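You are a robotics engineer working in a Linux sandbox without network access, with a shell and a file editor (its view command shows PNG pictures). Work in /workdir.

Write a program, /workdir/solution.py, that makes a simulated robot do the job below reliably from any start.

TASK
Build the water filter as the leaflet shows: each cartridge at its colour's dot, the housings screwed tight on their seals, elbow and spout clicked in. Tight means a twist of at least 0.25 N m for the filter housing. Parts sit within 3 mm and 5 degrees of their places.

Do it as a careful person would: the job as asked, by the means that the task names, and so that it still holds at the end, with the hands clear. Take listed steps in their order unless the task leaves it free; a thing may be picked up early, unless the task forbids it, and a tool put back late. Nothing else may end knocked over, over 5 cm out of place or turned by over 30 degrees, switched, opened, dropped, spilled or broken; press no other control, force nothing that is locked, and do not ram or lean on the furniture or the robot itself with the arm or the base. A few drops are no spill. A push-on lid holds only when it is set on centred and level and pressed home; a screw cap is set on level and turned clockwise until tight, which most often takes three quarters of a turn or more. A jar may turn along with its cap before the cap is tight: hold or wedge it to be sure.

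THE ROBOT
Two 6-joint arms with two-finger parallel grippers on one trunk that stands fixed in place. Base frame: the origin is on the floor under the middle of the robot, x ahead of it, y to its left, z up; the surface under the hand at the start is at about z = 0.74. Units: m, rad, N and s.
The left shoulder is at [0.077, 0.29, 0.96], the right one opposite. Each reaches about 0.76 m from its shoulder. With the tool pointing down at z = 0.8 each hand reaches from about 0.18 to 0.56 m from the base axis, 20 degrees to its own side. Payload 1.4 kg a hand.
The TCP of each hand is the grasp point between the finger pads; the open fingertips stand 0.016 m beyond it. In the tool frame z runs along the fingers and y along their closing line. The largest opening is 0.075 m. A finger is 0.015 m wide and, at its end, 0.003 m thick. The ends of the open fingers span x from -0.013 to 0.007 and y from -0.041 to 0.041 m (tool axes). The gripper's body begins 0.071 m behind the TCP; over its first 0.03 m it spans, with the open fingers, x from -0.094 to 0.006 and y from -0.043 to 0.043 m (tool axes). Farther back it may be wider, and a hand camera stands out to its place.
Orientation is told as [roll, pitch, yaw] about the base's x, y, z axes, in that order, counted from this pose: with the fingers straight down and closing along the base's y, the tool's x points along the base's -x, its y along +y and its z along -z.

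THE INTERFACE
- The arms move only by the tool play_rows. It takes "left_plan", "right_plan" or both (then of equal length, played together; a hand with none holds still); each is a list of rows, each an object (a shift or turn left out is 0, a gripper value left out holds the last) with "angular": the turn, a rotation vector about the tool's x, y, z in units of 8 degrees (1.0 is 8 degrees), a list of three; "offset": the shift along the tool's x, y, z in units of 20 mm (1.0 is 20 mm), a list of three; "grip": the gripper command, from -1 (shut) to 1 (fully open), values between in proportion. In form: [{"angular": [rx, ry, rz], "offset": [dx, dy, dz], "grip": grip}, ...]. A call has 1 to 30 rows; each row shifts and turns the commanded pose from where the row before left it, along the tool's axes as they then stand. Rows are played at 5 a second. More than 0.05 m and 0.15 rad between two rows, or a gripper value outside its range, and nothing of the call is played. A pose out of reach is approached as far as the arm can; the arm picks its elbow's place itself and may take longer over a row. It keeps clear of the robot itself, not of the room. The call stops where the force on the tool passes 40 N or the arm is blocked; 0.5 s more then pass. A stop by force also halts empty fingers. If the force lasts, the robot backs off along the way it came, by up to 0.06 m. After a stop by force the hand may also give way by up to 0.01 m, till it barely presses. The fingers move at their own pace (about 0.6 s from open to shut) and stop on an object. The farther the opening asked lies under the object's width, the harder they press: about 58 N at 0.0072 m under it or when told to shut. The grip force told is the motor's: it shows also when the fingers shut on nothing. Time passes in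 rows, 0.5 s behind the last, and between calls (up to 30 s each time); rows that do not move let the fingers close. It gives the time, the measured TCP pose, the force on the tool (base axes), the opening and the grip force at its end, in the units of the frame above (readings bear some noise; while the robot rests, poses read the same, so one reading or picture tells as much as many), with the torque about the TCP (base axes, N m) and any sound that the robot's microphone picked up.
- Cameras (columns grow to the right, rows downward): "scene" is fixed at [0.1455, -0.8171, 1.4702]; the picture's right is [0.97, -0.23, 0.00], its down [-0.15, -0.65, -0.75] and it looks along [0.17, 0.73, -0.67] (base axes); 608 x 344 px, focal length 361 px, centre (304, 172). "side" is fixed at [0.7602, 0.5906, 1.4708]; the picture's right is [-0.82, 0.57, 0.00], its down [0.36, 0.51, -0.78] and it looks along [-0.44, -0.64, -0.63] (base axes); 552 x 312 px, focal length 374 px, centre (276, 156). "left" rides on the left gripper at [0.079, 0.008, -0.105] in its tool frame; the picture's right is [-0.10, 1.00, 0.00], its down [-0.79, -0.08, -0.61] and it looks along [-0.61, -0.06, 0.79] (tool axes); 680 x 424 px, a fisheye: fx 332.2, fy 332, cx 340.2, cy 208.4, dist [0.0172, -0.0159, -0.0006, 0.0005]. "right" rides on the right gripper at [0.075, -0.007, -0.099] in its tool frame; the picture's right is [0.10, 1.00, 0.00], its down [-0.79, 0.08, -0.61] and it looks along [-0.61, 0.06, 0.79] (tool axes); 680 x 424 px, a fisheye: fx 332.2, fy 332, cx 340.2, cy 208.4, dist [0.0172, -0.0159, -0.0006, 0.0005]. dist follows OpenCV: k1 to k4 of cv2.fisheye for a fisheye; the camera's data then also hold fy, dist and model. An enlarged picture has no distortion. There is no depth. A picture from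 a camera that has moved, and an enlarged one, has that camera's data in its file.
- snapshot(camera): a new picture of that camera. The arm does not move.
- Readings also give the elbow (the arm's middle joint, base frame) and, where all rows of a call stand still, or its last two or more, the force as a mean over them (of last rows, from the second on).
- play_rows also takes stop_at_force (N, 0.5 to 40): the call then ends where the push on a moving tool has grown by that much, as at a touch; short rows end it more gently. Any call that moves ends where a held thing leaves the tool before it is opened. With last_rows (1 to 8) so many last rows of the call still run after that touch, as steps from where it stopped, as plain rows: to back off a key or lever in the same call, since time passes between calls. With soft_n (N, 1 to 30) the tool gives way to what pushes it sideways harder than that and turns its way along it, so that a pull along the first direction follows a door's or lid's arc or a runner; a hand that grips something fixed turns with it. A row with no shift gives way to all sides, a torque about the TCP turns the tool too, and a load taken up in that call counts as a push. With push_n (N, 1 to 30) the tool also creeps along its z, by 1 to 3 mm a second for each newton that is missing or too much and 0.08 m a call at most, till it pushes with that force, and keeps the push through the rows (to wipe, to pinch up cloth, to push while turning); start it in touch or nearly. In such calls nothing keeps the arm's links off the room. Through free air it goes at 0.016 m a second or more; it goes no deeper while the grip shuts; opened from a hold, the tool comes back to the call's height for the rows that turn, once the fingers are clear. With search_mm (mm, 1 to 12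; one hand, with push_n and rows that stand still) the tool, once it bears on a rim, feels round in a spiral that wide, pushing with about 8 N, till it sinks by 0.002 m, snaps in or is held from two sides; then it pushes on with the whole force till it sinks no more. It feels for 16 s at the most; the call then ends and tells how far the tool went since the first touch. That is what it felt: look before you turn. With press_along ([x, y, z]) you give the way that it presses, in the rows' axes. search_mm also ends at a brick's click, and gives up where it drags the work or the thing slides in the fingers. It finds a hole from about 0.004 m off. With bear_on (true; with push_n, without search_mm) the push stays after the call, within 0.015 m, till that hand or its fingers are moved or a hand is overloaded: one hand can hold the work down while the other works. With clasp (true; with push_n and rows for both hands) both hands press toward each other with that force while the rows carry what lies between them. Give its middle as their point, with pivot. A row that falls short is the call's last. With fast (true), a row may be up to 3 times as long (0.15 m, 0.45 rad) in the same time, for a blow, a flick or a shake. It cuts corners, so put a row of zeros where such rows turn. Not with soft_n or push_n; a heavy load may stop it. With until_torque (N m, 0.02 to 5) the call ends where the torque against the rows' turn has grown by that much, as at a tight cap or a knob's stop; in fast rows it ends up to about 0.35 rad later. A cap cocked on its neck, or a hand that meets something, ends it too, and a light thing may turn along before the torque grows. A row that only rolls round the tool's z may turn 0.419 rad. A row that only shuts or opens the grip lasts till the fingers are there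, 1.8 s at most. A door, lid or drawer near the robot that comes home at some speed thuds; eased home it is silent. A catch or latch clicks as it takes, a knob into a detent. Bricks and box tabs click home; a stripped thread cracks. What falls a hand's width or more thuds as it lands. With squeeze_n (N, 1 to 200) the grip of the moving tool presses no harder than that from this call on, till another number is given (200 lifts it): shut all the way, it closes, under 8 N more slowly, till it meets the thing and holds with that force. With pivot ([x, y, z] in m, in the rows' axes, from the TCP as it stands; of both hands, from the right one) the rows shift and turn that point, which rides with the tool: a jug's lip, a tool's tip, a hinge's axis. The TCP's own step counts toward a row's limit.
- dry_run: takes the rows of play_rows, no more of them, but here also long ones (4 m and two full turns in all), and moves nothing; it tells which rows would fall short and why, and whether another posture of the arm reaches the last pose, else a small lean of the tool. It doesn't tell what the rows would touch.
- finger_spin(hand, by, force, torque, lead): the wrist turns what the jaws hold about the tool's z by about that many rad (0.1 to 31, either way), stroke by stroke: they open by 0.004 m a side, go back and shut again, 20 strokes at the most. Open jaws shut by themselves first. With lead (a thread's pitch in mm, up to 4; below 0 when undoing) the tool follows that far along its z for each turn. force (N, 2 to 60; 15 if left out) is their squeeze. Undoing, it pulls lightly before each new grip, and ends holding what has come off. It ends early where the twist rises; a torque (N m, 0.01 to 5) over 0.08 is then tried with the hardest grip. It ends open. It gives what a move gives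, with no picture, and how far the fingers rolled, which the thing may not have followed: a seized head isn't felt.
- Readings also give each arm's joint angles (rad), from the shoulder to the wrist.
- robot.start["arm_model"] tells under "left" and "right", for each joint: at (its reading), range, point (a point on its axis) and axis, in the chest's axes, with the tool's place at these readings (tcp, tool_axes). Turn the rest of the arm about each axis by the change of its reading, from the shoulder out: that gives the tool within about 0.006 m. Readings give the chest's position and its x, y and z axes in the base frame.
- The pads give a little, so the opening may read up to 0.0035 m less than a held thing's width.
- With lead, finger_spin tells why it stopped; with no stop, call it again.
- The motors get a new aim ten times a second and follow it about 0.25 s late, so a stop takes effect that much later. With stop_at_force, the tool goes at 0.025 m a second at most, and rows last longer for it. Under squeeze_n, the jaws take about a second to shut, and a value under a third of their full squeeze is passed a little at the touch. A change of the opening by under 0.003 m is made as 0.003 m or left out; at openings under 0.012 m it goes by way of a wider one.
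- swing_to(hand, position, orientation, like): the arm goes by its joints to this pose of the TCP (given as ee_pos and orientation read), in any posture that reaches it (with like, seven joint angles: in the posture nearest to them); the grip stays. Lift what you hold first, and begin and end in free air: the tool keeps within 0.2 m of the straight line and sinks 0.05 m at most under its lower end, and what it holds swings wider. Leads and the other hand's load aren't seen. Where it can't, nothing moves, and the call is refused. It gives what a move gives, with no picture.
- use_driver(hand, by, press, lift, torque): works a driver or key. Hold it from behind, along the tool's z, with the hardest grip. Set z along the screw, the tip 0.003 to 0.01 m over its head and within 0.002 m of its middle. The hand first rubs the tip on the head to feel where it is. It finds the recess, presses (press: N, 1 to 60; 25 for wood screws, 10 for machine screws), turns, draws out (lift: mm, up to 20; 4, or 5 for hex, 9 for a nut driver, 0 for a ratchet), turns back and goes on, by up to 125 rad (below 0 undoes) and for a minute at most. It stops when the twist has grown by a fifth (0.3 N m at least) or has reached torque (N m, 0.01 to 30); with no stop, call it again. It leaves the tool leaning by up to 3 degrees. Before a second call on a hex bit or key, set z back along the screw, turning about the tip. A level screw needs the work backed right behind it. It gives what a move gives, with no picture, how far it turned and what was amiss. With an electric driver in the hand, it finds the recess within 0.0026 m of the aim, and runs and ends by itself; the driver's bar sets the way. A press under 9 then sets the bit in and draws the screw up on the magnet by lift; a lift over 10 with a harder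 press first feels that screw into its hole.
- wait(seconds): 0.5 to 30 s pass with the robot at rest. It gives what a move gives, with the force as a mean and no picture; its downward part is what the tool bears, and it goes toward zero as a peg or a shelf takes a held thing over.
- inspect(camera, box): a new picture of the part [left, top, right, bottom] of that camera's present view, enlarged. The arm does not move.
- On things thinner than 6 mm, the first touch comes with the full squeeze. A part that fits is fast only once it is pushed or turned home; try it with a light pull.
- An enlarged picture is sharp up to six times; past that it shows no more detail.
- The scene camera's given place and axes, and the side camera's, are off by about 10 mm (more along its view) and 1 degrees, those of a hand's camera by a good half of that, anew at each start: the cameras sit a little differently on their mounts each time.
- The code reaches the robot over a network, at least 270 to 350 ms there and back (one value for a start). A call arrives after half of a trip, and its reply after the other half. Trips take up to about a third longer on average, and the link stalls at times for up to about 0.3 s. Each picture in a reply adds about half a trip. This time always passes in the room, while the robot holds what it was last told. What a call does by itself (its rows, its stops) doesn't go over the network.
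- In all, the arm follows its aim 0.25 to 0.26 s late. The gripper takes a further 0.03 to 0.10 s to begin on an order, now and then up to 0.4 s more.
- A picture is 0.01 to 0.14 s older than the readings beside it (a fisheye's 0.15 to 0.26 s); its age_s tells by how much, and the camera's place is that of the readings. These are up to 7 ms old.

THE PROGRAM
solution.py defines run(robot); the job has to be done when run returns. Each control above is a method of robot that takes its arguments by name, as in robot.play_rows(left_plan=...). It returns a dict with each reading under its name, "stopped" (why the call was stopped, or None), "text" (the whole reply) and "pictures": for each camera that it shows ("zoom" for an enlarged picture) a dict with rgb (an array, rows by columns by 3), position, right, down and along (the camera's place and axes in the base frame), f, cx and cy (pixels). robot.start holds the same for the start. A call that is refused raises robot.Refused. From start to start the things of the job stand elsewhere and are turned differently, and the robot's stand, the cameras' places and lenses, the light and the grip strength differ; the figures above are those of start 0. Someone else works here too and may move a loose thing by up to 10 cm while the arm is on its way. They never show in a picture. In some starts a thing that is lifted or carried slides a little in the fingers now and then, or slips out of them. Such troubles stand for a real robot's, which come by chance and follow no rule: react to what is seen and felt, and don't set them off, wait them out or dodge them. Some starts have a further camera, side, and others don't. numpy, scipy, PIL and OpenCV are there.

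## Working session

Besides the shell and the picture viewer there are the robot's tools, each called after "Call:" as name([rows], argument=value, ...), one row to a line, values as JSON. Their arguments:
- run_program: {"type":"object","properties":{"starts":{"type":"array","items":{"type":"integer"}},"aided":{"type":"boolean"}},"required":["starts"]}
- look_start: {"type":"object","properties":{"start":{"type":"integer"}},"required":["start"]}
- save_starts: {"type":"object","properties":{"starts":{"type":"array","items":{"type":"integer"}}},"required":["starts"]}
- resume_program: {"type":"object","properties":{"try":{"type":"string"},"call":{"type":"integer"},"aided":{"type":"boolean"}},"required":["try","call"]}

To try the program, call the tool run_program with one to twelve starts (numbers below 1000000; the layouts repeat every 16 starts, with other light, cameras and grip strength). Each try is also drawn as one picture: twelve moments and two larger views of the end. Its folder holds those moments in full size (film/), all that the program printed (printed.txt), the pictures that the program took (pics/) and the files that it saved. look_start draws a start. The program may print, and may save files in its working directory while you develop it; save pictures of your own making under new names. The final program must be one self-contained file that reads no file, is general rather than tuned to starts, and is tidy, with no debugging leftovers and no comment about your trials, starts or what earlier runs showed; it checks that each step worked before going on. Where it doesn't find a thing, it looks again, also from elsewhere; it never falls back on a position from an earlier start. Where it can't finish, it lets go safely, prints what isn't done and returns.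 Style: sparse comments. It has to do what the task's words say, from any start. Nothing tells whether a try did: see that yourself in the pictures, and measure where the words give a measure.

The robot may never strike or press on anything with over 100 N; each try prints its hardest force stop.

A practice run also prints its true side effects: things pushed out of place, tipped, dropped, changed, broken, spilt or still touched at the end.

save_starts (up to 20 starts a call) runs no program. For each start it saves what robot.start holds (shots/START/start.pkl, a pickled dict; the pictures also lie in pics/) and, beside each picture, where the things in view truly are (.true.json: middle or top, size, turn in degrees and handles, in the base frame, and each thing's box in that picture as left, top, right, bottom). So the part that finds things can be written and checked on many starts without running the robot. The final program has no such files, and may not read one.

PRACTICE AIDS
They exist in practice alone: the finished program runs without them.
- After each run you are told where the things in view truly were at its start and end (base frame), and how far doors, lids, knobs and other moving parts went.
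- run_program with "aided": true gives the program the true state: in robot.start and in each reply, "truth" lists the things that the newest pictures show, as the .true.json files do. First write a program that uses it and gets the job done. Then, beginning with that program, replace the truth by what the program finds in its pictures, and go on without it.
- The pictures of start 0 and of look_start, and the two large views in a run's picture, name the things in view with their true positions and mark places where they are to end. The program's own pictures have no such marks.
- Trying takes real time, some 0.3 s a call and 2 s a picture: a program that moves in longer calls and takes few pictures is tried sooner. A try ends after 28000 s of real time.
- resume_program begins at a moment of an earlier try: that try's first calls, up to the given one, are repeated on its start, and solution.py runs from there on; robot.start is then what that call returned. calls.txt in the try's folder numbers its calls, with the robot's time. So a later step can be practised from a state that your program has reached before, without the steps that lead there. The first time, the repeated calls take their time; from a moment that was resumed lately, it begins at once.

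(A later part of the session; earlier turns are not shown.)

```bash
cd /workdir && wc -l src/*.py && cat mk.sh exp9.py
```

```text
   189 src/a_core.py
    79 src/b_cam.py
   270 src/c_edge.py
    93 src/d_shapes.py
    58 src/dev0.py
    85 src/dev1.py
   272 src/e_arm.py
   279 src/e_parts.py
   145 src/f_rig.py
    88 src/g_cal.py
   205 src/g_map.py
   164 src/h_job.py
   242 src/i_see.py
   177 src/j_plan.py
   185 src/k_hands.py
   287 src/l_job.py
  2818 total
#!/bin/sh
# mk.sh [-c checkpoint.pkl] extra files
cd /workdir
if [ "$1" = "-c" ]; then python -c "import base64,sys;print('STATE=',base64.b64encode(open(sys.argv[1],'rb').read()))" $2 > tmp/state.py; shift; shift; S=tmp/state.py; fi
cat src/[a-z]_*.py $S "$@" > solution.py && python -m py_compile solution.py
def run(robot):
    c=begin(Job,robot)
    persist=c.persist
    c.persist=lambda step,*parts: None if (parts[0].done if parts else c.dots is not None) else persist(step,*parts)
    try:
        c.build()
    except Exception:
        note(traceback.format_exc()); print('EXC'); save(c)
    try: c.stand_back()
    except Exception: note(traceback.format_exc()); print('EXC2')
    finish()
```

```bash
cd /workdir && cat src/l_job.py
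```

```text
# ---------------------------------------------------------------- the job

THREAD_TURN, TWIST, SCREWED_DOWN = 4 * np.pi, 0.6, 0.034
TIP_CORNERS = np.stack(grid([0.006, -0.005], [-0.002, 0.002], [0.0154]), 1)


def leaning_tools():
    """Orientations of a hand that points about downward."""
    azimuth, lean, roll = (np.radians(a) for a in grid(range(0, 360, 30), range(5, 56, 10), range(0, 360, 15)))
    return pose(rot(lean[:, None] * turned(EX, EZ, azimuth))) @ spin(roll) @ pose(DOWN)


class Job(Hands):
    """Builds the filter. Seats are poses in the base's frame."""

    def build(self):
        self.persist(self.survey)
        places = SEATS[[1, 0, 2]]
        self.fit_alike(self.seals, shift(places + EZ * PLATE[2]), self.fit_seal)
        for place, dot in zip(places, np.take(self.dots, [1, 0, 2])):
            cartridge = next(each for each in self.cartridges if each.shade == dot)
            cartridge.seat = shift(place + EZ * BOSS_TOP)
            self.persist(self.fit_cartridge, cartridge)
        self.fit_alike(self.housings, shift(places + EZ * SCREWED_DOWN), self.fit_housing)
        for part in (self.elbow, self.spout):
            self.persist(self.plug_in, part)

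    def fit_alike(self, parts, seats, step):
        for left in range(sum(not part.done for part in parts), 0, -1):
            part = self.choose([each for each in parts if not each.done], seats[-left:])
            part.seat = seats[-left]
            self.persist(step, part)

    def persist(self, step, *parts):
        """Does a step, going on from where things stand each time that it goes wrong."""
        trouble = None
        for self.failures in range(7):
            try:
                if trouble:
                    self.recover(trouble)
                step(*parts)
                break
            except (Trouble, ValueError) as error:
                trouble = error
                note('TROUBLE', step.__name__, repr(error), '' if isinstance(error, Trouble) else traceback.format_exc())
        else:
            raise trouble
        self.failures = 0
        for part in parts:
            part.done = True
            note('DONE', part.name, true_of(self, part.name.split()[0]))
        save(self)

    def recover(self, trouble):
        self.get_clear()
        for arm in self.arms:
            if arm.held and self.failures % 3 == 0:
                part = arm.held
                self.put_down(arm)
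                trouble = Lost(part)
        if isinstance(trouble, Lost) and not self.holder(trouble.thing):
            self.call('wait', seconds=3)
            self.look_over(trouble.thing)
        elif self.unseen and self.base.T is not None:
            self.search(self.scan(WORK_AREA, 10))

    def get_clear(self):
        """Ends any push, and takes the hands out of narrow places."""
        for arm in self.arms:
            with suppress(Trouble):
                self.ease(arm)
                if arm.held:
                    part = arm.held
                    off = (inv(self.base.T @ raised(part.seat, part.hover)) @ arm.T @ inv(arm.grasp))[:3, 3]
                    if norm(off[:2]) < 0.03 and off[2] < part.rise:
                        self.line(arm, raised(arm.T, part.rise - off[2]), 0.008)
                elif Space(arm, self.solids()[len(self.unseen):]).clearance(arm.q, -0.5)[0] < 0.01:
                    self.let_go(arm, min(arm.width + 0.015, OPEN))

    def stand_back(self):
        self.get_clear()
        for arm in self.arms:
            with suppress(Trouble):
                if arm.held:
                    self.put_down(arm)
                self.go(arm, self.parked(arm))

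    def fit_seal(self, seal):
        arm = self.nearest_arm(seal) if seal.mounted else self.loop_seal(seal)
        for _ in range(7):
            ring = apply(self.measure(arm, seal), ball_ring(seal.HIGH, seal.HELD[0], 0, 72)[:, :3])
            out, height = lengths(ring[:, :2]), ring[:, 2]
            far, top = out.argmax(), height.argmax()
            if out[far] > 0.045:
                raise Lost(seal)
            if out[far] > 0.0295 and height[top] > 0.014:
                low, start = max(height[far] - 0.006, 0.0005), out[far] + 0.009
                stroke = [(start, low + 0.005), (start, low), (out[far], low), (seal.OUTER, low)]
                arm = self.poke(seal, ring[far], stroke, arm)
            elif height[top] > seal.HIGH + 0.002:
                r, z = min(out[top], 0.0265), height[top]
                stroke = [(r, max(z, 0.016) + 0.005), (r, z), (r, z - 0.003), (0.0265, min(z - 0.006, 0.016)), (0.0265, 0.01)]
                arm = self.poke(seal, ring[top], np.maximum(stroke, [0, 0.0075]), arm)
            else:
                return
        raise Trouble('a seal does not lie flat')

    def nearest_arm(self, part):
        return min(self.arms, key=lambda arm: gap(arm.T, part.T)[0])

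    def loop_seal(self, seal):
        """Loops the ring's far side over the boss, draws it up to the wall and drops it."""
        arm, over = self.bring(seal)
        self.line_up(arm, over @ seal.lean, 0.014)

        def tool(out, height):
            """The held side this far from the boss's axis, and this high."""
            return self.base.T @ over @ shift([out, 0, height - over[2, 3]] - seal.HELD) @ seal.lean @ arm.grasp

        self.line(arm, tool(0.022, 0.067))
        self.settle(arm, tool(0.022, 0.0635), -EZ, 0.0008)
        for step in ((0.022, 0.0515), (0.0262, 0.0505)):
            self.line(arm, tool(*step), 0.003, free=False)
            note('lasso', (apply(inv(self.base.T @ over) @ arm.T @ inv(arm.grasp), seal.HELD) + EZ * over[2, 3]) * 1e3)
        arm.held, seal.mounted, seal.T = None, True, self.base.T @ seal.seat
        self.grip(arm, arm.width + 0.006)
        self.line(arm, raised(arm.T, 0.035), 0.008)
        return arm

    def poke(self, seal, toward, stroke, first):
        """Draws a fingertip along a stroke (radii and heights) on one side of a seal's boss; gives the hand used."""
        spot = lambda out, height: apply(self.base.T @ seal.seat, out * unit(toward * [1, 1, 0]) + height * EZ)
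        turns = leaning_tools()
        corners = TIP_CORNERS[apply(turns, TIP_CORNERS)[..., 2].argmin(1)]
        above = [stroke[0][0], 0.05]
        tools = np.array([shift(spot(*each)) @ turns @ shift(-corners) for each in (stroke[1], stroke[-1], above)])
        options = []
        for arm in self.arms:
            q = arm.chain.ik(tools)
            margin = arm.chain.margin(q).min(0)
            room, rub = (np.min([self.space(arm, skip, alone=True, width=0.0).clearance(each) for each in q[:2]], 0)
                         for skip in ([seal, self.base], [seal]))
            cost = 0.6 * np.exp(-np.maximum(margin, 0) / 0.12) - 300 * np.minimum(rub, 0.001) + 0.5 * joint_length(q[2] - arm.q)
            cost = np.where((margin > 0.06) & (room > 0.005), cost + 0.2 * (arm is not first), np.inf)
            options.append((cost.min(), arm, cost.argmin()))
        cost, arm, k = min(options, key=lambda option: option[0])
        note('poke', arm.name, round(cost, 2), np.round(np.array(stroke) * 1e3).tolist(), turns[k][:3, 2])
        if not np.isfinite(cost):
            raise Trouble('no way was found to press the seal down')
        goal = lambda out, height: shift(spot(out, height)) @ turns[k] @ shift(-corners[k])
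        self.grip(arm, 0.0, 10)
        self.go(arm, arm.chain.ik(goal(*above)))
        self.line(arm, goal(above[0], 0.036))
        self.adopt(self.sight_base([self.look(arm, spot(*stroke[-1]), 0.07)], spot(*stroke[-1])))
        self.settle(arm, goal(*stroke[0]), -EZ, 0.0008, corners[k])
        self.follow(arm, arm.chain.ik(np.array([goal(*each) for each in stroke[1:]])), False)
        note('poked', (apply(arm.T, corners[k]) - spot(*stroke[-1])) * 1e3)
        self.line(arm, goal(max(above[0], stroke[-1][0]), above[1]))
        return arm

    def fit_cartridge(self, cartridge):
        arm = self.nearest_arm(cartridge) if cartridge.mounted else self.set_on(cartridge, [0.022], 0.018, 3)
        if self.measure(arm, cartridge)[2, 3] > 0.004:
            raise Trouble(f'the {cartridge.name} is not down on its peg')

    def fit_housing(self, housing):
        if not housing.mounted:
            self.set_on(housing, [housing.rise, 0.016], 0.011, 5)
            housing.wound = 0.0
        if self.measure(self.screw(housing), housing)[2, 3] > 0.0015:
            raise Trouble('a housing is not screwed down')
        housing.T = self.base.T @ housing.seat

    def set_on(self, part, looks, height, force):
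        """Stands a part on its seat; looks: the heights at which it is lined up on the way down."""
        arm, seat = self.bring(part)
        self.line_up(arm, seat, *looks)
        self.lower(arm, seat, height, force, 0.0035)
        part.mounted, part.T = True, self.base.T @ seat
        self.let_go(arm, opening(part, arm.span))
        return arm

    def screw(self, housing):
        """Turns a housing clockwise, stroke by stroke, till it is tight."""
        arm, hold, turns, easiest = self.best_stroke(housing)
        note('stroke', arm.name, hold[:3, 2], np.degrees(turns[[0, -1]]), np.degrees(easiest))
        self.grip(arm, OPEN)
        self.go(self.other(arm), self.parked(self.other(arm)))
        seat = housing.T
        self.go(arm, arm.chain.ik(backed(shift(seat[:3, 3]) @ spin(turns[0]) @ hold)))
        self.take_aim(arm, housing)
        axis, housing.T = shift(np.r_[apply(housing.T, 0.05 * EZ)[:2], seat[2, 3]]), seat
        self.line(arm, axis @ spin(turns[0]) @ hold)
        turn, stiff, drags = turns[0], False, [0.1, 0.1]
        for _ in range(40):
            self.grip(arm, 0, 45)
            if abs(arm.width - 2 * housing.RADIUS) > 0.004:
                raise Lost(housing)
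            before = arm.T
            if stiff and self.tighten(arm, axis, np.median(drags)):
                self.let_go(arm, OPEN)
                return arm
            stiff = not stiff and self.stroke(arm, axis, turn - turns[-1], THREAD_TURN - housing.wound, drags)
            turned_by = wrap(angle_about(EZ, arm.T[:3, 1], before[:3, 1]) - 1.5) + 1.5
            housing.wound += turned_by
            note('turned', round(np.degrees(housing.wound)), stiff, np.round(drags[-3:], 2), arm.moment)
            self.ease(arm)
            self.grip(arm, OPEN)
            if housing.wound > 2 * THREAD_TURN:
                break
            reached, turn = turn - turned_by, easiest if stiff else turns[0]
            back = np.linspace(reached, turn, int(abs(turn - reached) / 0.12) + 2)
            self.follow(arm, arm.chain.ik(axis @ spin(back) @ hold))
        raise Trouble('a housing does not get tight')

    def stroke(self, arm, axis, most, slack, drags):
        """Turns the hand clockwise about an axis, slowly once the slack is used up; tells whether it got stiff.

        drags: the torques met so far, which this adds to.
        """
        grasp, done = inv(axis) @ arm.T, 0.0
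        while done < most - 0.05:
            steps = np.arange(1, 8) * (0.1 if done < slack - 0.9 else 0.04)
            steps = done + steps * min(1, (most - done) / steps[-1])
            try:
                self.bear(arm, axis @ spin(-steps) @ grasp, inv(grasp)[:3, 3], 4, until_torque=0.4)
            except Stopped:
                return True
            done, torque = steps[-1], self.twisting(arm, axis)[0]
            if torque > np.median(drags) + 0.35:
                return True
            drags.append(torque)
        return False

    def twisting(self, arm, axis):
        """The clockwise torque that the joints give beyond their friction, and their rates in that turn."""
        rate = (arm.chain.ik(axis @ spin(-0.01) @ inv(axis) @ arm.T) - arm.q) / 0.01
        return rate @ (STIFFNESS * (arm.aim - arm.reading) - arm.torque) - np.abs(rate) @ FRICTION, rate

    def tighten(self, arm, axis, drag):
        """Twists with a set torque beyond the drag of free turning; tells whether the housing stood up to it."""
        for _ in range(4):
            rate = self.twisting(arm, axis)[1]
            lead = rate * (TWIST + drag) / (rate ** 2 @ STIFFNESS)
            self.follow(arm, arm.q + lead * np.array([[0.5], [1], [1], [1]]), False)
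            note('tighten', self.twisting(arm, axis)[0], drag, arm.moment + np.cross(arm.T[:3, 3] - axis[:3, 3], arm.force))
            if self.twisting(arm, axis)[0] > 0.7 * TWIST + drag:
                return True
        return False

    def plug_in(self, part):
        if part.mounted:
            arm, grasp, width = self.best_push(part)
            self.grip(arm, opening(part, width))
            self.go(arm, arm.chain.ik(backed(part.T @ grasp)))
            self.take_aim(arm, part)
            self.seize(arm, part, grasp, width)
            self.grip(arm, 0)
        else:
            arm, seat = self.bring(part)
            self.grip(arm, 0)
            self.line_up(arm, seat, 0.026)
            self.heard = ''
            self.lower(arm, seat, 0.022, 2.5, 0.006)
        arm.held, part.mounted, part.T = None, True, self.base.T @ part.seat
        with suppress(Stopped, Short):
            self.snap(arm, part.T)
        self.let_go(arm, opening(part, arm.span))
        off = self.measure(arm, part)
        part.T = self.base.T @ part.seat @ off
        if 'snap' not in self.heard:
            raise Trouble(f'the {part.name} did not snap in')

    def snap(self, arm, seat):
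        """Pushes a held stem down its hole ever harder, and then rocks it, till it is heard to snap in."""
        stem = apply(inv(arm.grasp), EZ * 0.01)
        most = min(arm.strength(arm.q, seat[:3, 3]), 34)
        note('strength', most)
        for force in [*np.arange(6, most, 2), most, most, most]:
            if 'snap' in self.heard:
                return
            place = shift(apply(arm.T, stem) - seat[:3, 3] - 0.011 * EZ) @ seat
            rocks = [spin(0.035 * side, axis) for side in (1, -1) for axis in (EX, EY)] * int(force == most)
            self.bear(arm, place @ np.array([np.eye(4), *rocks, np.eye(4)]) @ arm.grasp, stem, force)
            note('snap', round(force, 1), twist(inv(seat) @ arm.T @ inv(arm.grasp)) * 1e3, arm.force)
```

```bash
cd /workdir && cat src/k_hands.py src/j_plan.py
```

```text
# ---------------------------------------------------------------- taking, passing and setting down

def single(grasp, width):
    return Holds(np.r_[grasp.ravel(), width, 0])


class Hands(Planner):
    """Moves the parts."""

    def bring(self, part):
        """Takes a part and passes it on till it is held so that it can go to its seat.

        Gives the hand, and the pose on the base at which the part is to be let go.
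        """
        ends, at = self.ends(part, part.seat), self.base.T @ raised(part.seat, part.hover)
        if not self.holder(part):
            self.pick(part, *self.best_pick(part, ends))
        for _ in range(4):
            arm = self.holder(part)
            hold = single(arm.grasp, arm.span)
            cost, poses = self.stances(arm, part, at, hold.moved(part.lean), part.rise, slack=0.003)
            if np.isfinite(cost[0]):
                return arm, inv(self.base.T) @ poses[0]
            self.hand_over(arm, part, *self.best_meeting(arm, part, hold, ends))
        raise Trouble(f'no good hold of the {part.name} was reached')

    def pick(self, part, arm, grasp, width):
        self.grip(arm, opening(part, width))
        self.go(arm, arm.chain.ik(backed(part.T @ grasp)))
        view = self.look(arm, apply(part.T, part.middle), part.reach + 0.02)
        share, T = locate(part, [view], part.T, 0.003)
        note('pick', part.name, arm.name, round(share, 2), (apply(T, part.middle) - apply(part.T, part.middle)) * 1e3)
        if share < part.sure - 0.15:
            raise Lost(part)
        part.T = T
        self.seize(arm, part, grasp, width)
        self.line(arm, raised(arm.T, 0.03))
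        self.check_hold(arm)

    def seize(self, arm, part, grasp, width):
        tool = part.T @ grasp
        way = tool[:3, 2]
        self.line(arm, backed(tool, 0.028))
        self.settle(arm, backed(tool, 0.028), way, 0.0015, tries=2)
        self.line(arm, tool, 0.007)
        self.settle(arm, tool, way, tries=3)
        off = twist(inv(tool) @ arm.T)
        self.grip(arm, 0, part.squeeze)
        note('seize', off * 1e3, arm.width, width)
        if not -0.005 < arm.width - width < 0.003:
            self.let_go(arm, opening(part, width))
            raise Lost(part)
        arm.held, arm.span, arm.grasp = part, width, grasp @ nudge(off * [1, 0, 1, 0, 1, 0])

    def check_hold(self, arm):
        self.gauge(arm, [self.look_at_held(arm)])

    def look_at_held(self, arm):
        """A picture by this hand of the part that it, or else the other hand, holds."""
        holder = arm if arm.held else self.other(arm)
        return self.look(arm, apply(holder.T @ inv(holder.grasp), holder.held.middle), holder.held.reach + 0.02)

    def ease(self, arm):
        """Ends a push."""
        if np.any(arm.torque):
            arm.sense = np.zeros(6)
            self.follow(arm, arm.q, False)

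    def let_go(self, arm, width):
        self.ease(arm)
        tool, arm.held = arm.T, None
        self.grip(arm, width)
        for distance in (BACK, BACK / 2):
            if arm.chain.margin(arm.chain.ik(backed(tool, distance))) > 0.02:
                return self.line(arm, backed(tool, distance), 0.01)

    def put_down(self, arm):
        part, T = arm.held, self.best_rest(arm)
        self.go(arm, arm.chain.ik(raised(T, 0.04) @ arm.grasp))
        self.line(arm, T @ arm.grasp, 0.005, free=False)
        part.T = T
        self.let_go(arm, opening(part, arm.span))

    def hand_over(self, giver, part, tool, grasp, width):
        taker = self.other(giver)
        note('hand over', part.name, giver.name)
        self.park(taker)
        self.go(giver, giver.chain.ik(tool))
        self.check_hold(giver)
        self.grip(taker, opening(part, width))
        self.go(taker, taker.chain.ik(backed(part.T @ grasp)), make_way=False)
        if self.gauge(giver, [self.look_at_held(giver), self.look_at_held(taker)]) < 0.3:
            raise Trouble(f'the {part.name} is not seen in the fingers')
        self.seize(taker, part, grasp, width)
        self.let_go(giver, opening(part, giver.span))
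        self.check_hold(taker)

    def take_aim(self, arm, part):
        """Corrects the pose of a mounted part by what this hand's camera shows."""
        view = self.look(arm, apply(part.T, part.middle), part.reach + 0.02)
        middle = shift(apply(part.T, part.middle))
        before, after = inv(view.T) @ middle, inv(middle) @ part.T
        outline = behind(part.outline, part.T, self.near(part.T[:3, 3], part))
        fit = Fit([(view, outline, lambda x: before @ nudge(x) @ after)], [0.0015] * 3 + [0.012] * 3)
        fit.search(10).search(5).refine((3, 2, 2))
        note('aim', round(fit.share, 2), fit.count, fit.x * 1e3)
        drawfit(fit, 'aim')
        if fit.share > 0.4:
            part.T = middle @ nudge(fit.x) @ after

    def both_look(self, arm, places, radius, skip, size=0.07):
        """Enlarged pictures round these places from two sides; the other hand takes those that this one can't."""
        other, at = self.other(arm), np.mean(places, 0)
        points = np.vstack([place + ball_ring(0, radius, 0, 6)[:, :3] for place in places])
        sees = self.in_sight(arm, (arm.T @ arm.mount)[None], points, skip)[0] > 0.4
        views = [self.look(arm, at, size)] if sees else [self.look_at_held(arm)] if arm.held else []
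        for _ in range(2 - sees):
            unlike = [view.T[:3, 3] - at for view in views if sees or view.arm is other]
            worth, q = self.good_view(other, points, skip, unlike)
            if worth > 0.05:
                self.go(other, q, make_way=False)
                views.append(self.look(other, at, size))
        return views

    def line_up(self, arm, seat, *heights):
        """Brings the held part down over its seat (on the base), and looks at both at each of these heights."""
        part, goal = arm.held, lambda height: raised(self.base.T @ seat @ arm.grasp, height)
        self.go(arm, arm.chain.ik(goal(part.rise)))
        for height in heights:
            for _ in range(3):
                self.line(arm, goal(height))
                places = (self.base.T @ seat)[:3, 3] + np.outer([0.012, height + 0.005], EZ)
                views = self.both_look(arm, places, part.foot, [part], 0.065 + 0.35 * height)
                if self.gauge(arm, views, places.mean(0)) < 0.3:
                    raise Trouble(f'the {part.name} is not seen in the fingers')
                distance, angle = gap(part.T, raised(self.base.T @ seat, height))
                if distance < 0.006 and angle < 0.06:
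                    break
            if height != heights[-1]:
                self.line(arm, goal(height))

    def lower(self, arm, seat, height, force, left):
        """Lines the held part's lower end up at this height over its seat, and lets it sink till little is left."""
        tool, end = self.base.T @ seat @ arm.grasp, inv(arm.grasp)[:3, 3]
        self.settle(arm, raised(tool, height), -EZ, 0.0009, end)
        height = self.sink(arm, tool, end, force)
        note('left', round(height * 1e3, 1))
        if height > left:
            raise Trouble(f'the {arm.held.name} did not go down on its seat')

    def measure(self, arm, part):
        """How a mounted part truly stands to its seat, as pictures from two sides show it."""
        places = apply(self.base.T @ part.seat, [EZ * 0.008, part.middle])
        views = self.both_look(arm, places, part.foot, [part], part.reach + 0.035)
        self.adopt(self.sight_base(views, places.mean(0)))
        seat = self.base.T @ part.seat
        share, T = self.on_base(part, views, seat)
        if share < 0.35:
            raise Lost(part)
        return inv(seat) @ T

    def bear(self, arm, tools, point, force, **options):
        """Goes through these poses of the tool, pushing a point of it down as hard as given."""
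        q = arm.chain.ik(tools)
        torque = np.array([-force * arm.chain.jacobian(each, at)[2] for each, at in zip(q, apply(tools, point))])
        torque[0] = (torque[0] + arm.torque) / 2
        return self.follow(arm, q, False, torque, **options)

    def sink(self, arm, tool, point, most=4.0, step=0.005):
        """Lowers a point of the tool to where this pose has it, pushing where it is held up; gives the height left."""
        force, goal = 0.0, apply(tool, point)
        height = lambda: apply(arm.T, point)[2] - goal[2]
        for _ in range(60):
            before = height()
            self.bear(arm, blend(arm.T, raised(tool, max(before - step, min(before, 0) - 0.002)), [0.5, 1]), point, force)
            note('sink', force, (apply(arm.T, point) - goal) * 1e3, arm.force)
            if before - height() > 0.001 and height() > -0.006:
                force = 0.0 if height() > 0.004 else force
            elif force >= most:
                break
            else:
                force = min(force + 2.5, most)
        return height()


# ---------------------------------------------------------------- choosing holds

NOTCH = np.radians(10)
TURNS = spin(NOTCH * np.arange(36))
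NO_LOAD = np.zeros((0, 4))


def opening(part, width):
    return np.minimum(width + part.play, OPEN)


class Planner(Watch):
    """Chooses how to take a part so that it can be put in its place, if need be by way of the other hand.

    failures: how often the present step has gone wrong; that makes for other and narrower ways.
    """
    failures = 0

    def stances(self, arm, part, at, holds, rise, slack=0.0, push=0.0):
        """For each hold of a part at this pose: its least cost, and the part's pose (turned, if round) for it."""
        poses, slack = at @ TURNS if part.round else at[None], max(slack, 0.0007 * (self.failures - 1))
        tools = (poses[:, None] @ holds.poses).reshape(-1, 4, 4)
        width, cost = (np.tile(each, len(poses)) for each in (holds.width, holds.cost))
        cost = cost + 0.15 * self.failures * self.rng.random(len(cost))
        steps = [tools, backed(tools), raised(tools, rise), backed(tools, BACK / 2), raised(tools, rise / 2)]
        q = np.array([arm.chain.ik(T) for T in steps])
        margin = arm.chain.margin(q).min(0)
        cost = np.where(margin > 0.09 - 20 * slack, cost + 0.6 * np.exp(-np.maximum(margin, 0) / 0.12), np.inf)
        other = self.other(arm)
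        parked, solids = other.balls(self.parked(other), load=NO_LOAD), self.solids([part])
        for each in np.unique(width):
            for k, (own, span) in enumerate([(1, 1), (1, 1), (0, 0), (1, 1), (0, 0)]):
                some = np.flatnonzero((width == each) & np.isfinite(cost))
                space = Space(arm, solids + [solid.moved(at) for solid in part.solids] * own, parked,
                              opening(part, each) if span else each, NO_LOAD)
                room = space.clearance(q[k, some])
                cost[some] += np.where(room > part.room - slack, 0.1 * np.exp(-np.maximum(room, 0) / 0.003), np.inf)
        some = np.isfinite(cost)
        cost[some] += push / arm.strength(q[0, some], at[:3, 3])
        cost = cost.reshape(len(poses), -1)
        return cost.min(0), poses[cost.argmin(0)]

    def picks(self, part):
        return {arm: self.stances(arm, part, part.T, part.holds, 0.03) for arm in self.arms}

    def ends(self, part, seat):
        """For each hand, the cost of each hold in putting a part in this seat."""
        at, holds = self.base.T @ raised(seat, part.hover), part.holds.moved(part.lean)
        return {arm: self.stances(arm, part, at, holds, part.rise, push=part.push)[0] for arm in self.arms}

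    def choose(self, parts, seats):
        """Which of these like parts is to go to the first of the seats."""
        picks, ends = [self.picks(part) for part in parts], [self.ends(parts[0], seat) for seat in seats]
        least = lambda pick, end: min(min((pick[arm][0] + end[arm]).min(), pick[arm][0].min() + 3) for arm in self.arms)
        cost = np.minimum([[least(pick, end) for end in ends] for pick in picks], [99] + [6] * len(seats[1:]))
        note('choose', cost.round(1).tolist())
        orders = permutations(range(len(parts)), len(seats))
        return parts[min(orders, key=lambda order: cost[order, range(len(seats))].sum())[0]]

    def meetings(self, giver, part, gives, takes, rounds=3):
        """Hand-overs found by trying: rows of (cost, giver's hold, giver's tool pose, taker's hold, its grasp)."""
        taker, rng, found = self.other(giver), self.rng, []
        solids = self.solids([part])
        tools = pose(Rotation.random(9000, random_state=rng).as_matrix(),
                     rng.uniform([0.28, -0.14, 0.9], [0.52, 0.14, 1.12], (9000, 3)))
        q = giver.chain.ik(tools)
        keep = giver.chain.margin(q) > 0.15
        tools, q = tools[keep], q[keep]
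        keep = Space(giver, solids, None, OPEN, NO_LOAD).clearance(q) > 0.015
        tools, q = tools[keep], q[keep]
        chance = lambda holds: unit(np.exp(-(holds.cost - holds.cost.min()) / 0.6) ** 0.5) ** 2
        if not np.isfinite(gives.cost.min() + takes.cost.min()):
            return found
        for _ in range(rounds):
            n = 15000
            i, j, k = rng.choice(len(gives.cost), n, p=chance(gives)), rng.choice(len(takes.cost), n, p=chance(takes)), rng.integers(len(q), size=n)
            grasps = (TURNS[rng.integers(len(TURNS), size=n)] if part.round else np.eye(4)) @ takes.poses[j]
            places = tools[k] @ inv(gives.poses[i])
            taken = places @ grasps
            steps = np.array([q[k], giver.chain.ik(backed(tools[k])), taker.chain.ik(taken), taker.chain.ik(backed(taken))])
            margin = np.minimum(giver.chain.margin(steps[:2]).min(0), taker.chain.margin(steps[2:]).min(0))
            cost = gives.cost[i] + takes.cost[j] + 0.6 * np.exp(-np.maximum(margin, 0) / 0.12)
            live = np.flatnonzero(margin > 0.08)[:1500]
            widths = opening(part, gives.width[i])[:, None], opening(part, takes.width[j])[:, None]
            for a, b in ((0, 2), (1, 2), (0, 3)):
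                one, two = giver.balls(steps[a, live], widths[0][live], NO_LOAD), taker.balls(steps[b, live], widths[1][live], NO_LOAD)
                load = apply(places[live], part.balls[:, :3]), part.balls[:, 3]
                room = np.min([arm_gaps(*one, *two), ball_gaps(*load, *two) + 0.002, ball_gaps(*load, *one) + 0.002,
                               solid_gaps(*load, TRUNK + solids) - 0.02,
                               solid_gaps(two[0][:, 4:], two[1][4:], TRUNK + solids) - 0.01], 0)
                cost[live] += 0.3 * np.exp(-np.maximum(room, 0) / 0.004)
                live = live[room > 0.003]
            found += [(cost[m], i[m], tools[k[m]], j[m], grasps[m]) for m in live]
        return sorted(found, key=lambda meeting: meeting[0])

    def by_way_of(self, giver, part, takes):
        """For each hold of the giver: the cost of handing over to one of these holds, and of what follows."""
        cost = np.full(len(part.holds.cost), np.inf)
        for total, i, *_ in self.meetings(giver, part, part.holds, part.holds.costing(takes), 6):
            cost[i] = min(cost[i], total + 1.0)
        return cost

    def best_pick(self, part, ends):
        """The hand, grasp and width with which to take a part; ends: the cost of each hold at its seat."""
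        picks = self.picks(part)
        options = [(cost, arm, k) for arm in self.arms for k, cost in enumerate(picks[arm][0] + ends[arm])]
        for passes in (1, 2):
            if min(option[0] for option in options) < 0.8 + 1.2 * passes:
                break
            for arm in self.arms:
                if np.isfinite(picks[arm][0].min()):
                    onward = ends[self.other(arm)] if passes == 1 else self.by_way_of(self.other(arm), part, ends[arm])
                    found = self.meetings(arm, part, part.holds.costing(picks[arm][0]), part.holds.costing(onward))
                    options += [(cost + 1.0, arm, k) for cost, k, *_ in found[:1]]
        cost, arm, k = min(options, key=lambda option: option[0])
        if not np.isfinite(cost):
            raise Trouble(f'no way was found to take the {part.name}')
        part.T = picks[arm][1][k]
        return arm, part.holds.poses[k], part.holds.width[k]

    def best_meeting(self, giver, part, hold, ends):
        """The giver's tool pose, and the taker's grasp and width, for the next hand-over."""
        taker = self.other(giver)
        found = self.meetings(giver, part, hold, part.holds.costing(ends[taker]), 5)
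        found = found or self.meetings(giver, part, hold, part.holds.costing(self.by_way_of(taker, part, ends[giver])), 5)
        if not found:
            raise Trouble(f'no way was found to pass the {part.name} to the other hand')
        _, _, tool, k, grasp = found[0]
        return tool, grasp, part.holds.width[k]

    def best_rest(self, arm):
        """A pose in which the held part can be let go on a free piece of the table, or just over it."""
        part, rng, n = arm.held, self.rng, 6000
        spots = rng.uniform([0.25, -0.5, 0], [0.55, 0.5, 0], (n, 3))
        rests = np.array([rest for rest, _ in part.rests])[rng.integers(len(part.rests), size=n)]
        poses = shift(spots) @ spin(rng.uniform(0, 2 * np.pi, n)) @ rests @ spin(rng.uniform(0, 2 * np.pi, n) * part.round)
        places, solids = apply(poses, part.balls[:, :3]), TRUNK + self.solids()
        room = np.min([solid.distance(places).min(1) for solid in solids], 0)
        poses = poses[np.argsort(-np.minimum(room, 0.08))[:(room > 0.04).sum()]]
        space = self.space(arm, alone=True, width=opening(part, arm.span), load=NO_LOAD)
        for height in (0.001, 0.01, 0.03, 0.06):
            tools = raised(poses, height) @ arm.grasp
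            free = np.min([space.clearance_at(T) for T in (tools, backed(tools), raised(tools, 0.04))], 0) > 0.001
            if free.any():
                return raised(poses[free.argmax()], height)
        raise Trouble(f'no place was found to set the {part.name} down')

    def best_push(self, part):
        """The hand, grasp and width with which a part that stands in its port can be pushed hardest."""
        costs = [self.stances(arm, part, part.T, part.holds, 0.0, 0.001, 80)[0] for arm in self.arms]
        side, k = np.unravel_index(np.argmin(costs), np.shape(costs))
        if not np.isfinite(costs[side][k]):
            raise Trouble(f'no way was found to push the {part.name}')
        return self.arms[side], part.holds.poses[k], part.holds.width[k]

    def best_stroke(self, part):
        """The hand, hold and turns (falling) of a long stroke that screws an upright part in, and its easiest turn."""
        options, tools = [], (shift(part.T[:3, 3]) @ TURNS)[:, None] @ part.holds.poses
        for arm in self.arms:
            space, q = self.space(arm, alone=True, width=OPEN), arm.chain.ik(tools)
            drag = np.nan_to_num(np.abs(np.roll(q, 1, 0) - q) @ FRICTION / NOTCH, nan=9)
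            free = arm.chain.margin(q) > 0.08
            free[free] = space.clearance(q[free]) > 0.004
            free &= np.roll(free, 1, 0) & (drag < 1.0)
            runs = np.cumprod([np.roll(free, k, 0) for k in range(18)], 0)
            worth = (runs * [1 - 0.6 * np.roll(drag, k, 0) for k in range(18)]).sum(0) * (1 - 0.5 * part.holds.cost)
            worth[free] *= space.clearance_at(backed(tools[free])) > 0.004
            first, k = np.unravel_index(worth.argmax(), worth.shape)
            notches = first - np.arange(runs[:, first, k].sum() + 1)
            if worth[first, k] > 0:
                easiest = notches[drag[notches[:max(len(notches) - 2, 1)], k].argmin()]
                options.append((worth[first, k], arm, part.holds.poses[k], NOTCH * notches, NOTCH * easiest))
        if not options:
            raise Trouble(f'no way was found to turn the {part.name}')
        return max(options, key=lambda option: option[0])[1:]
```

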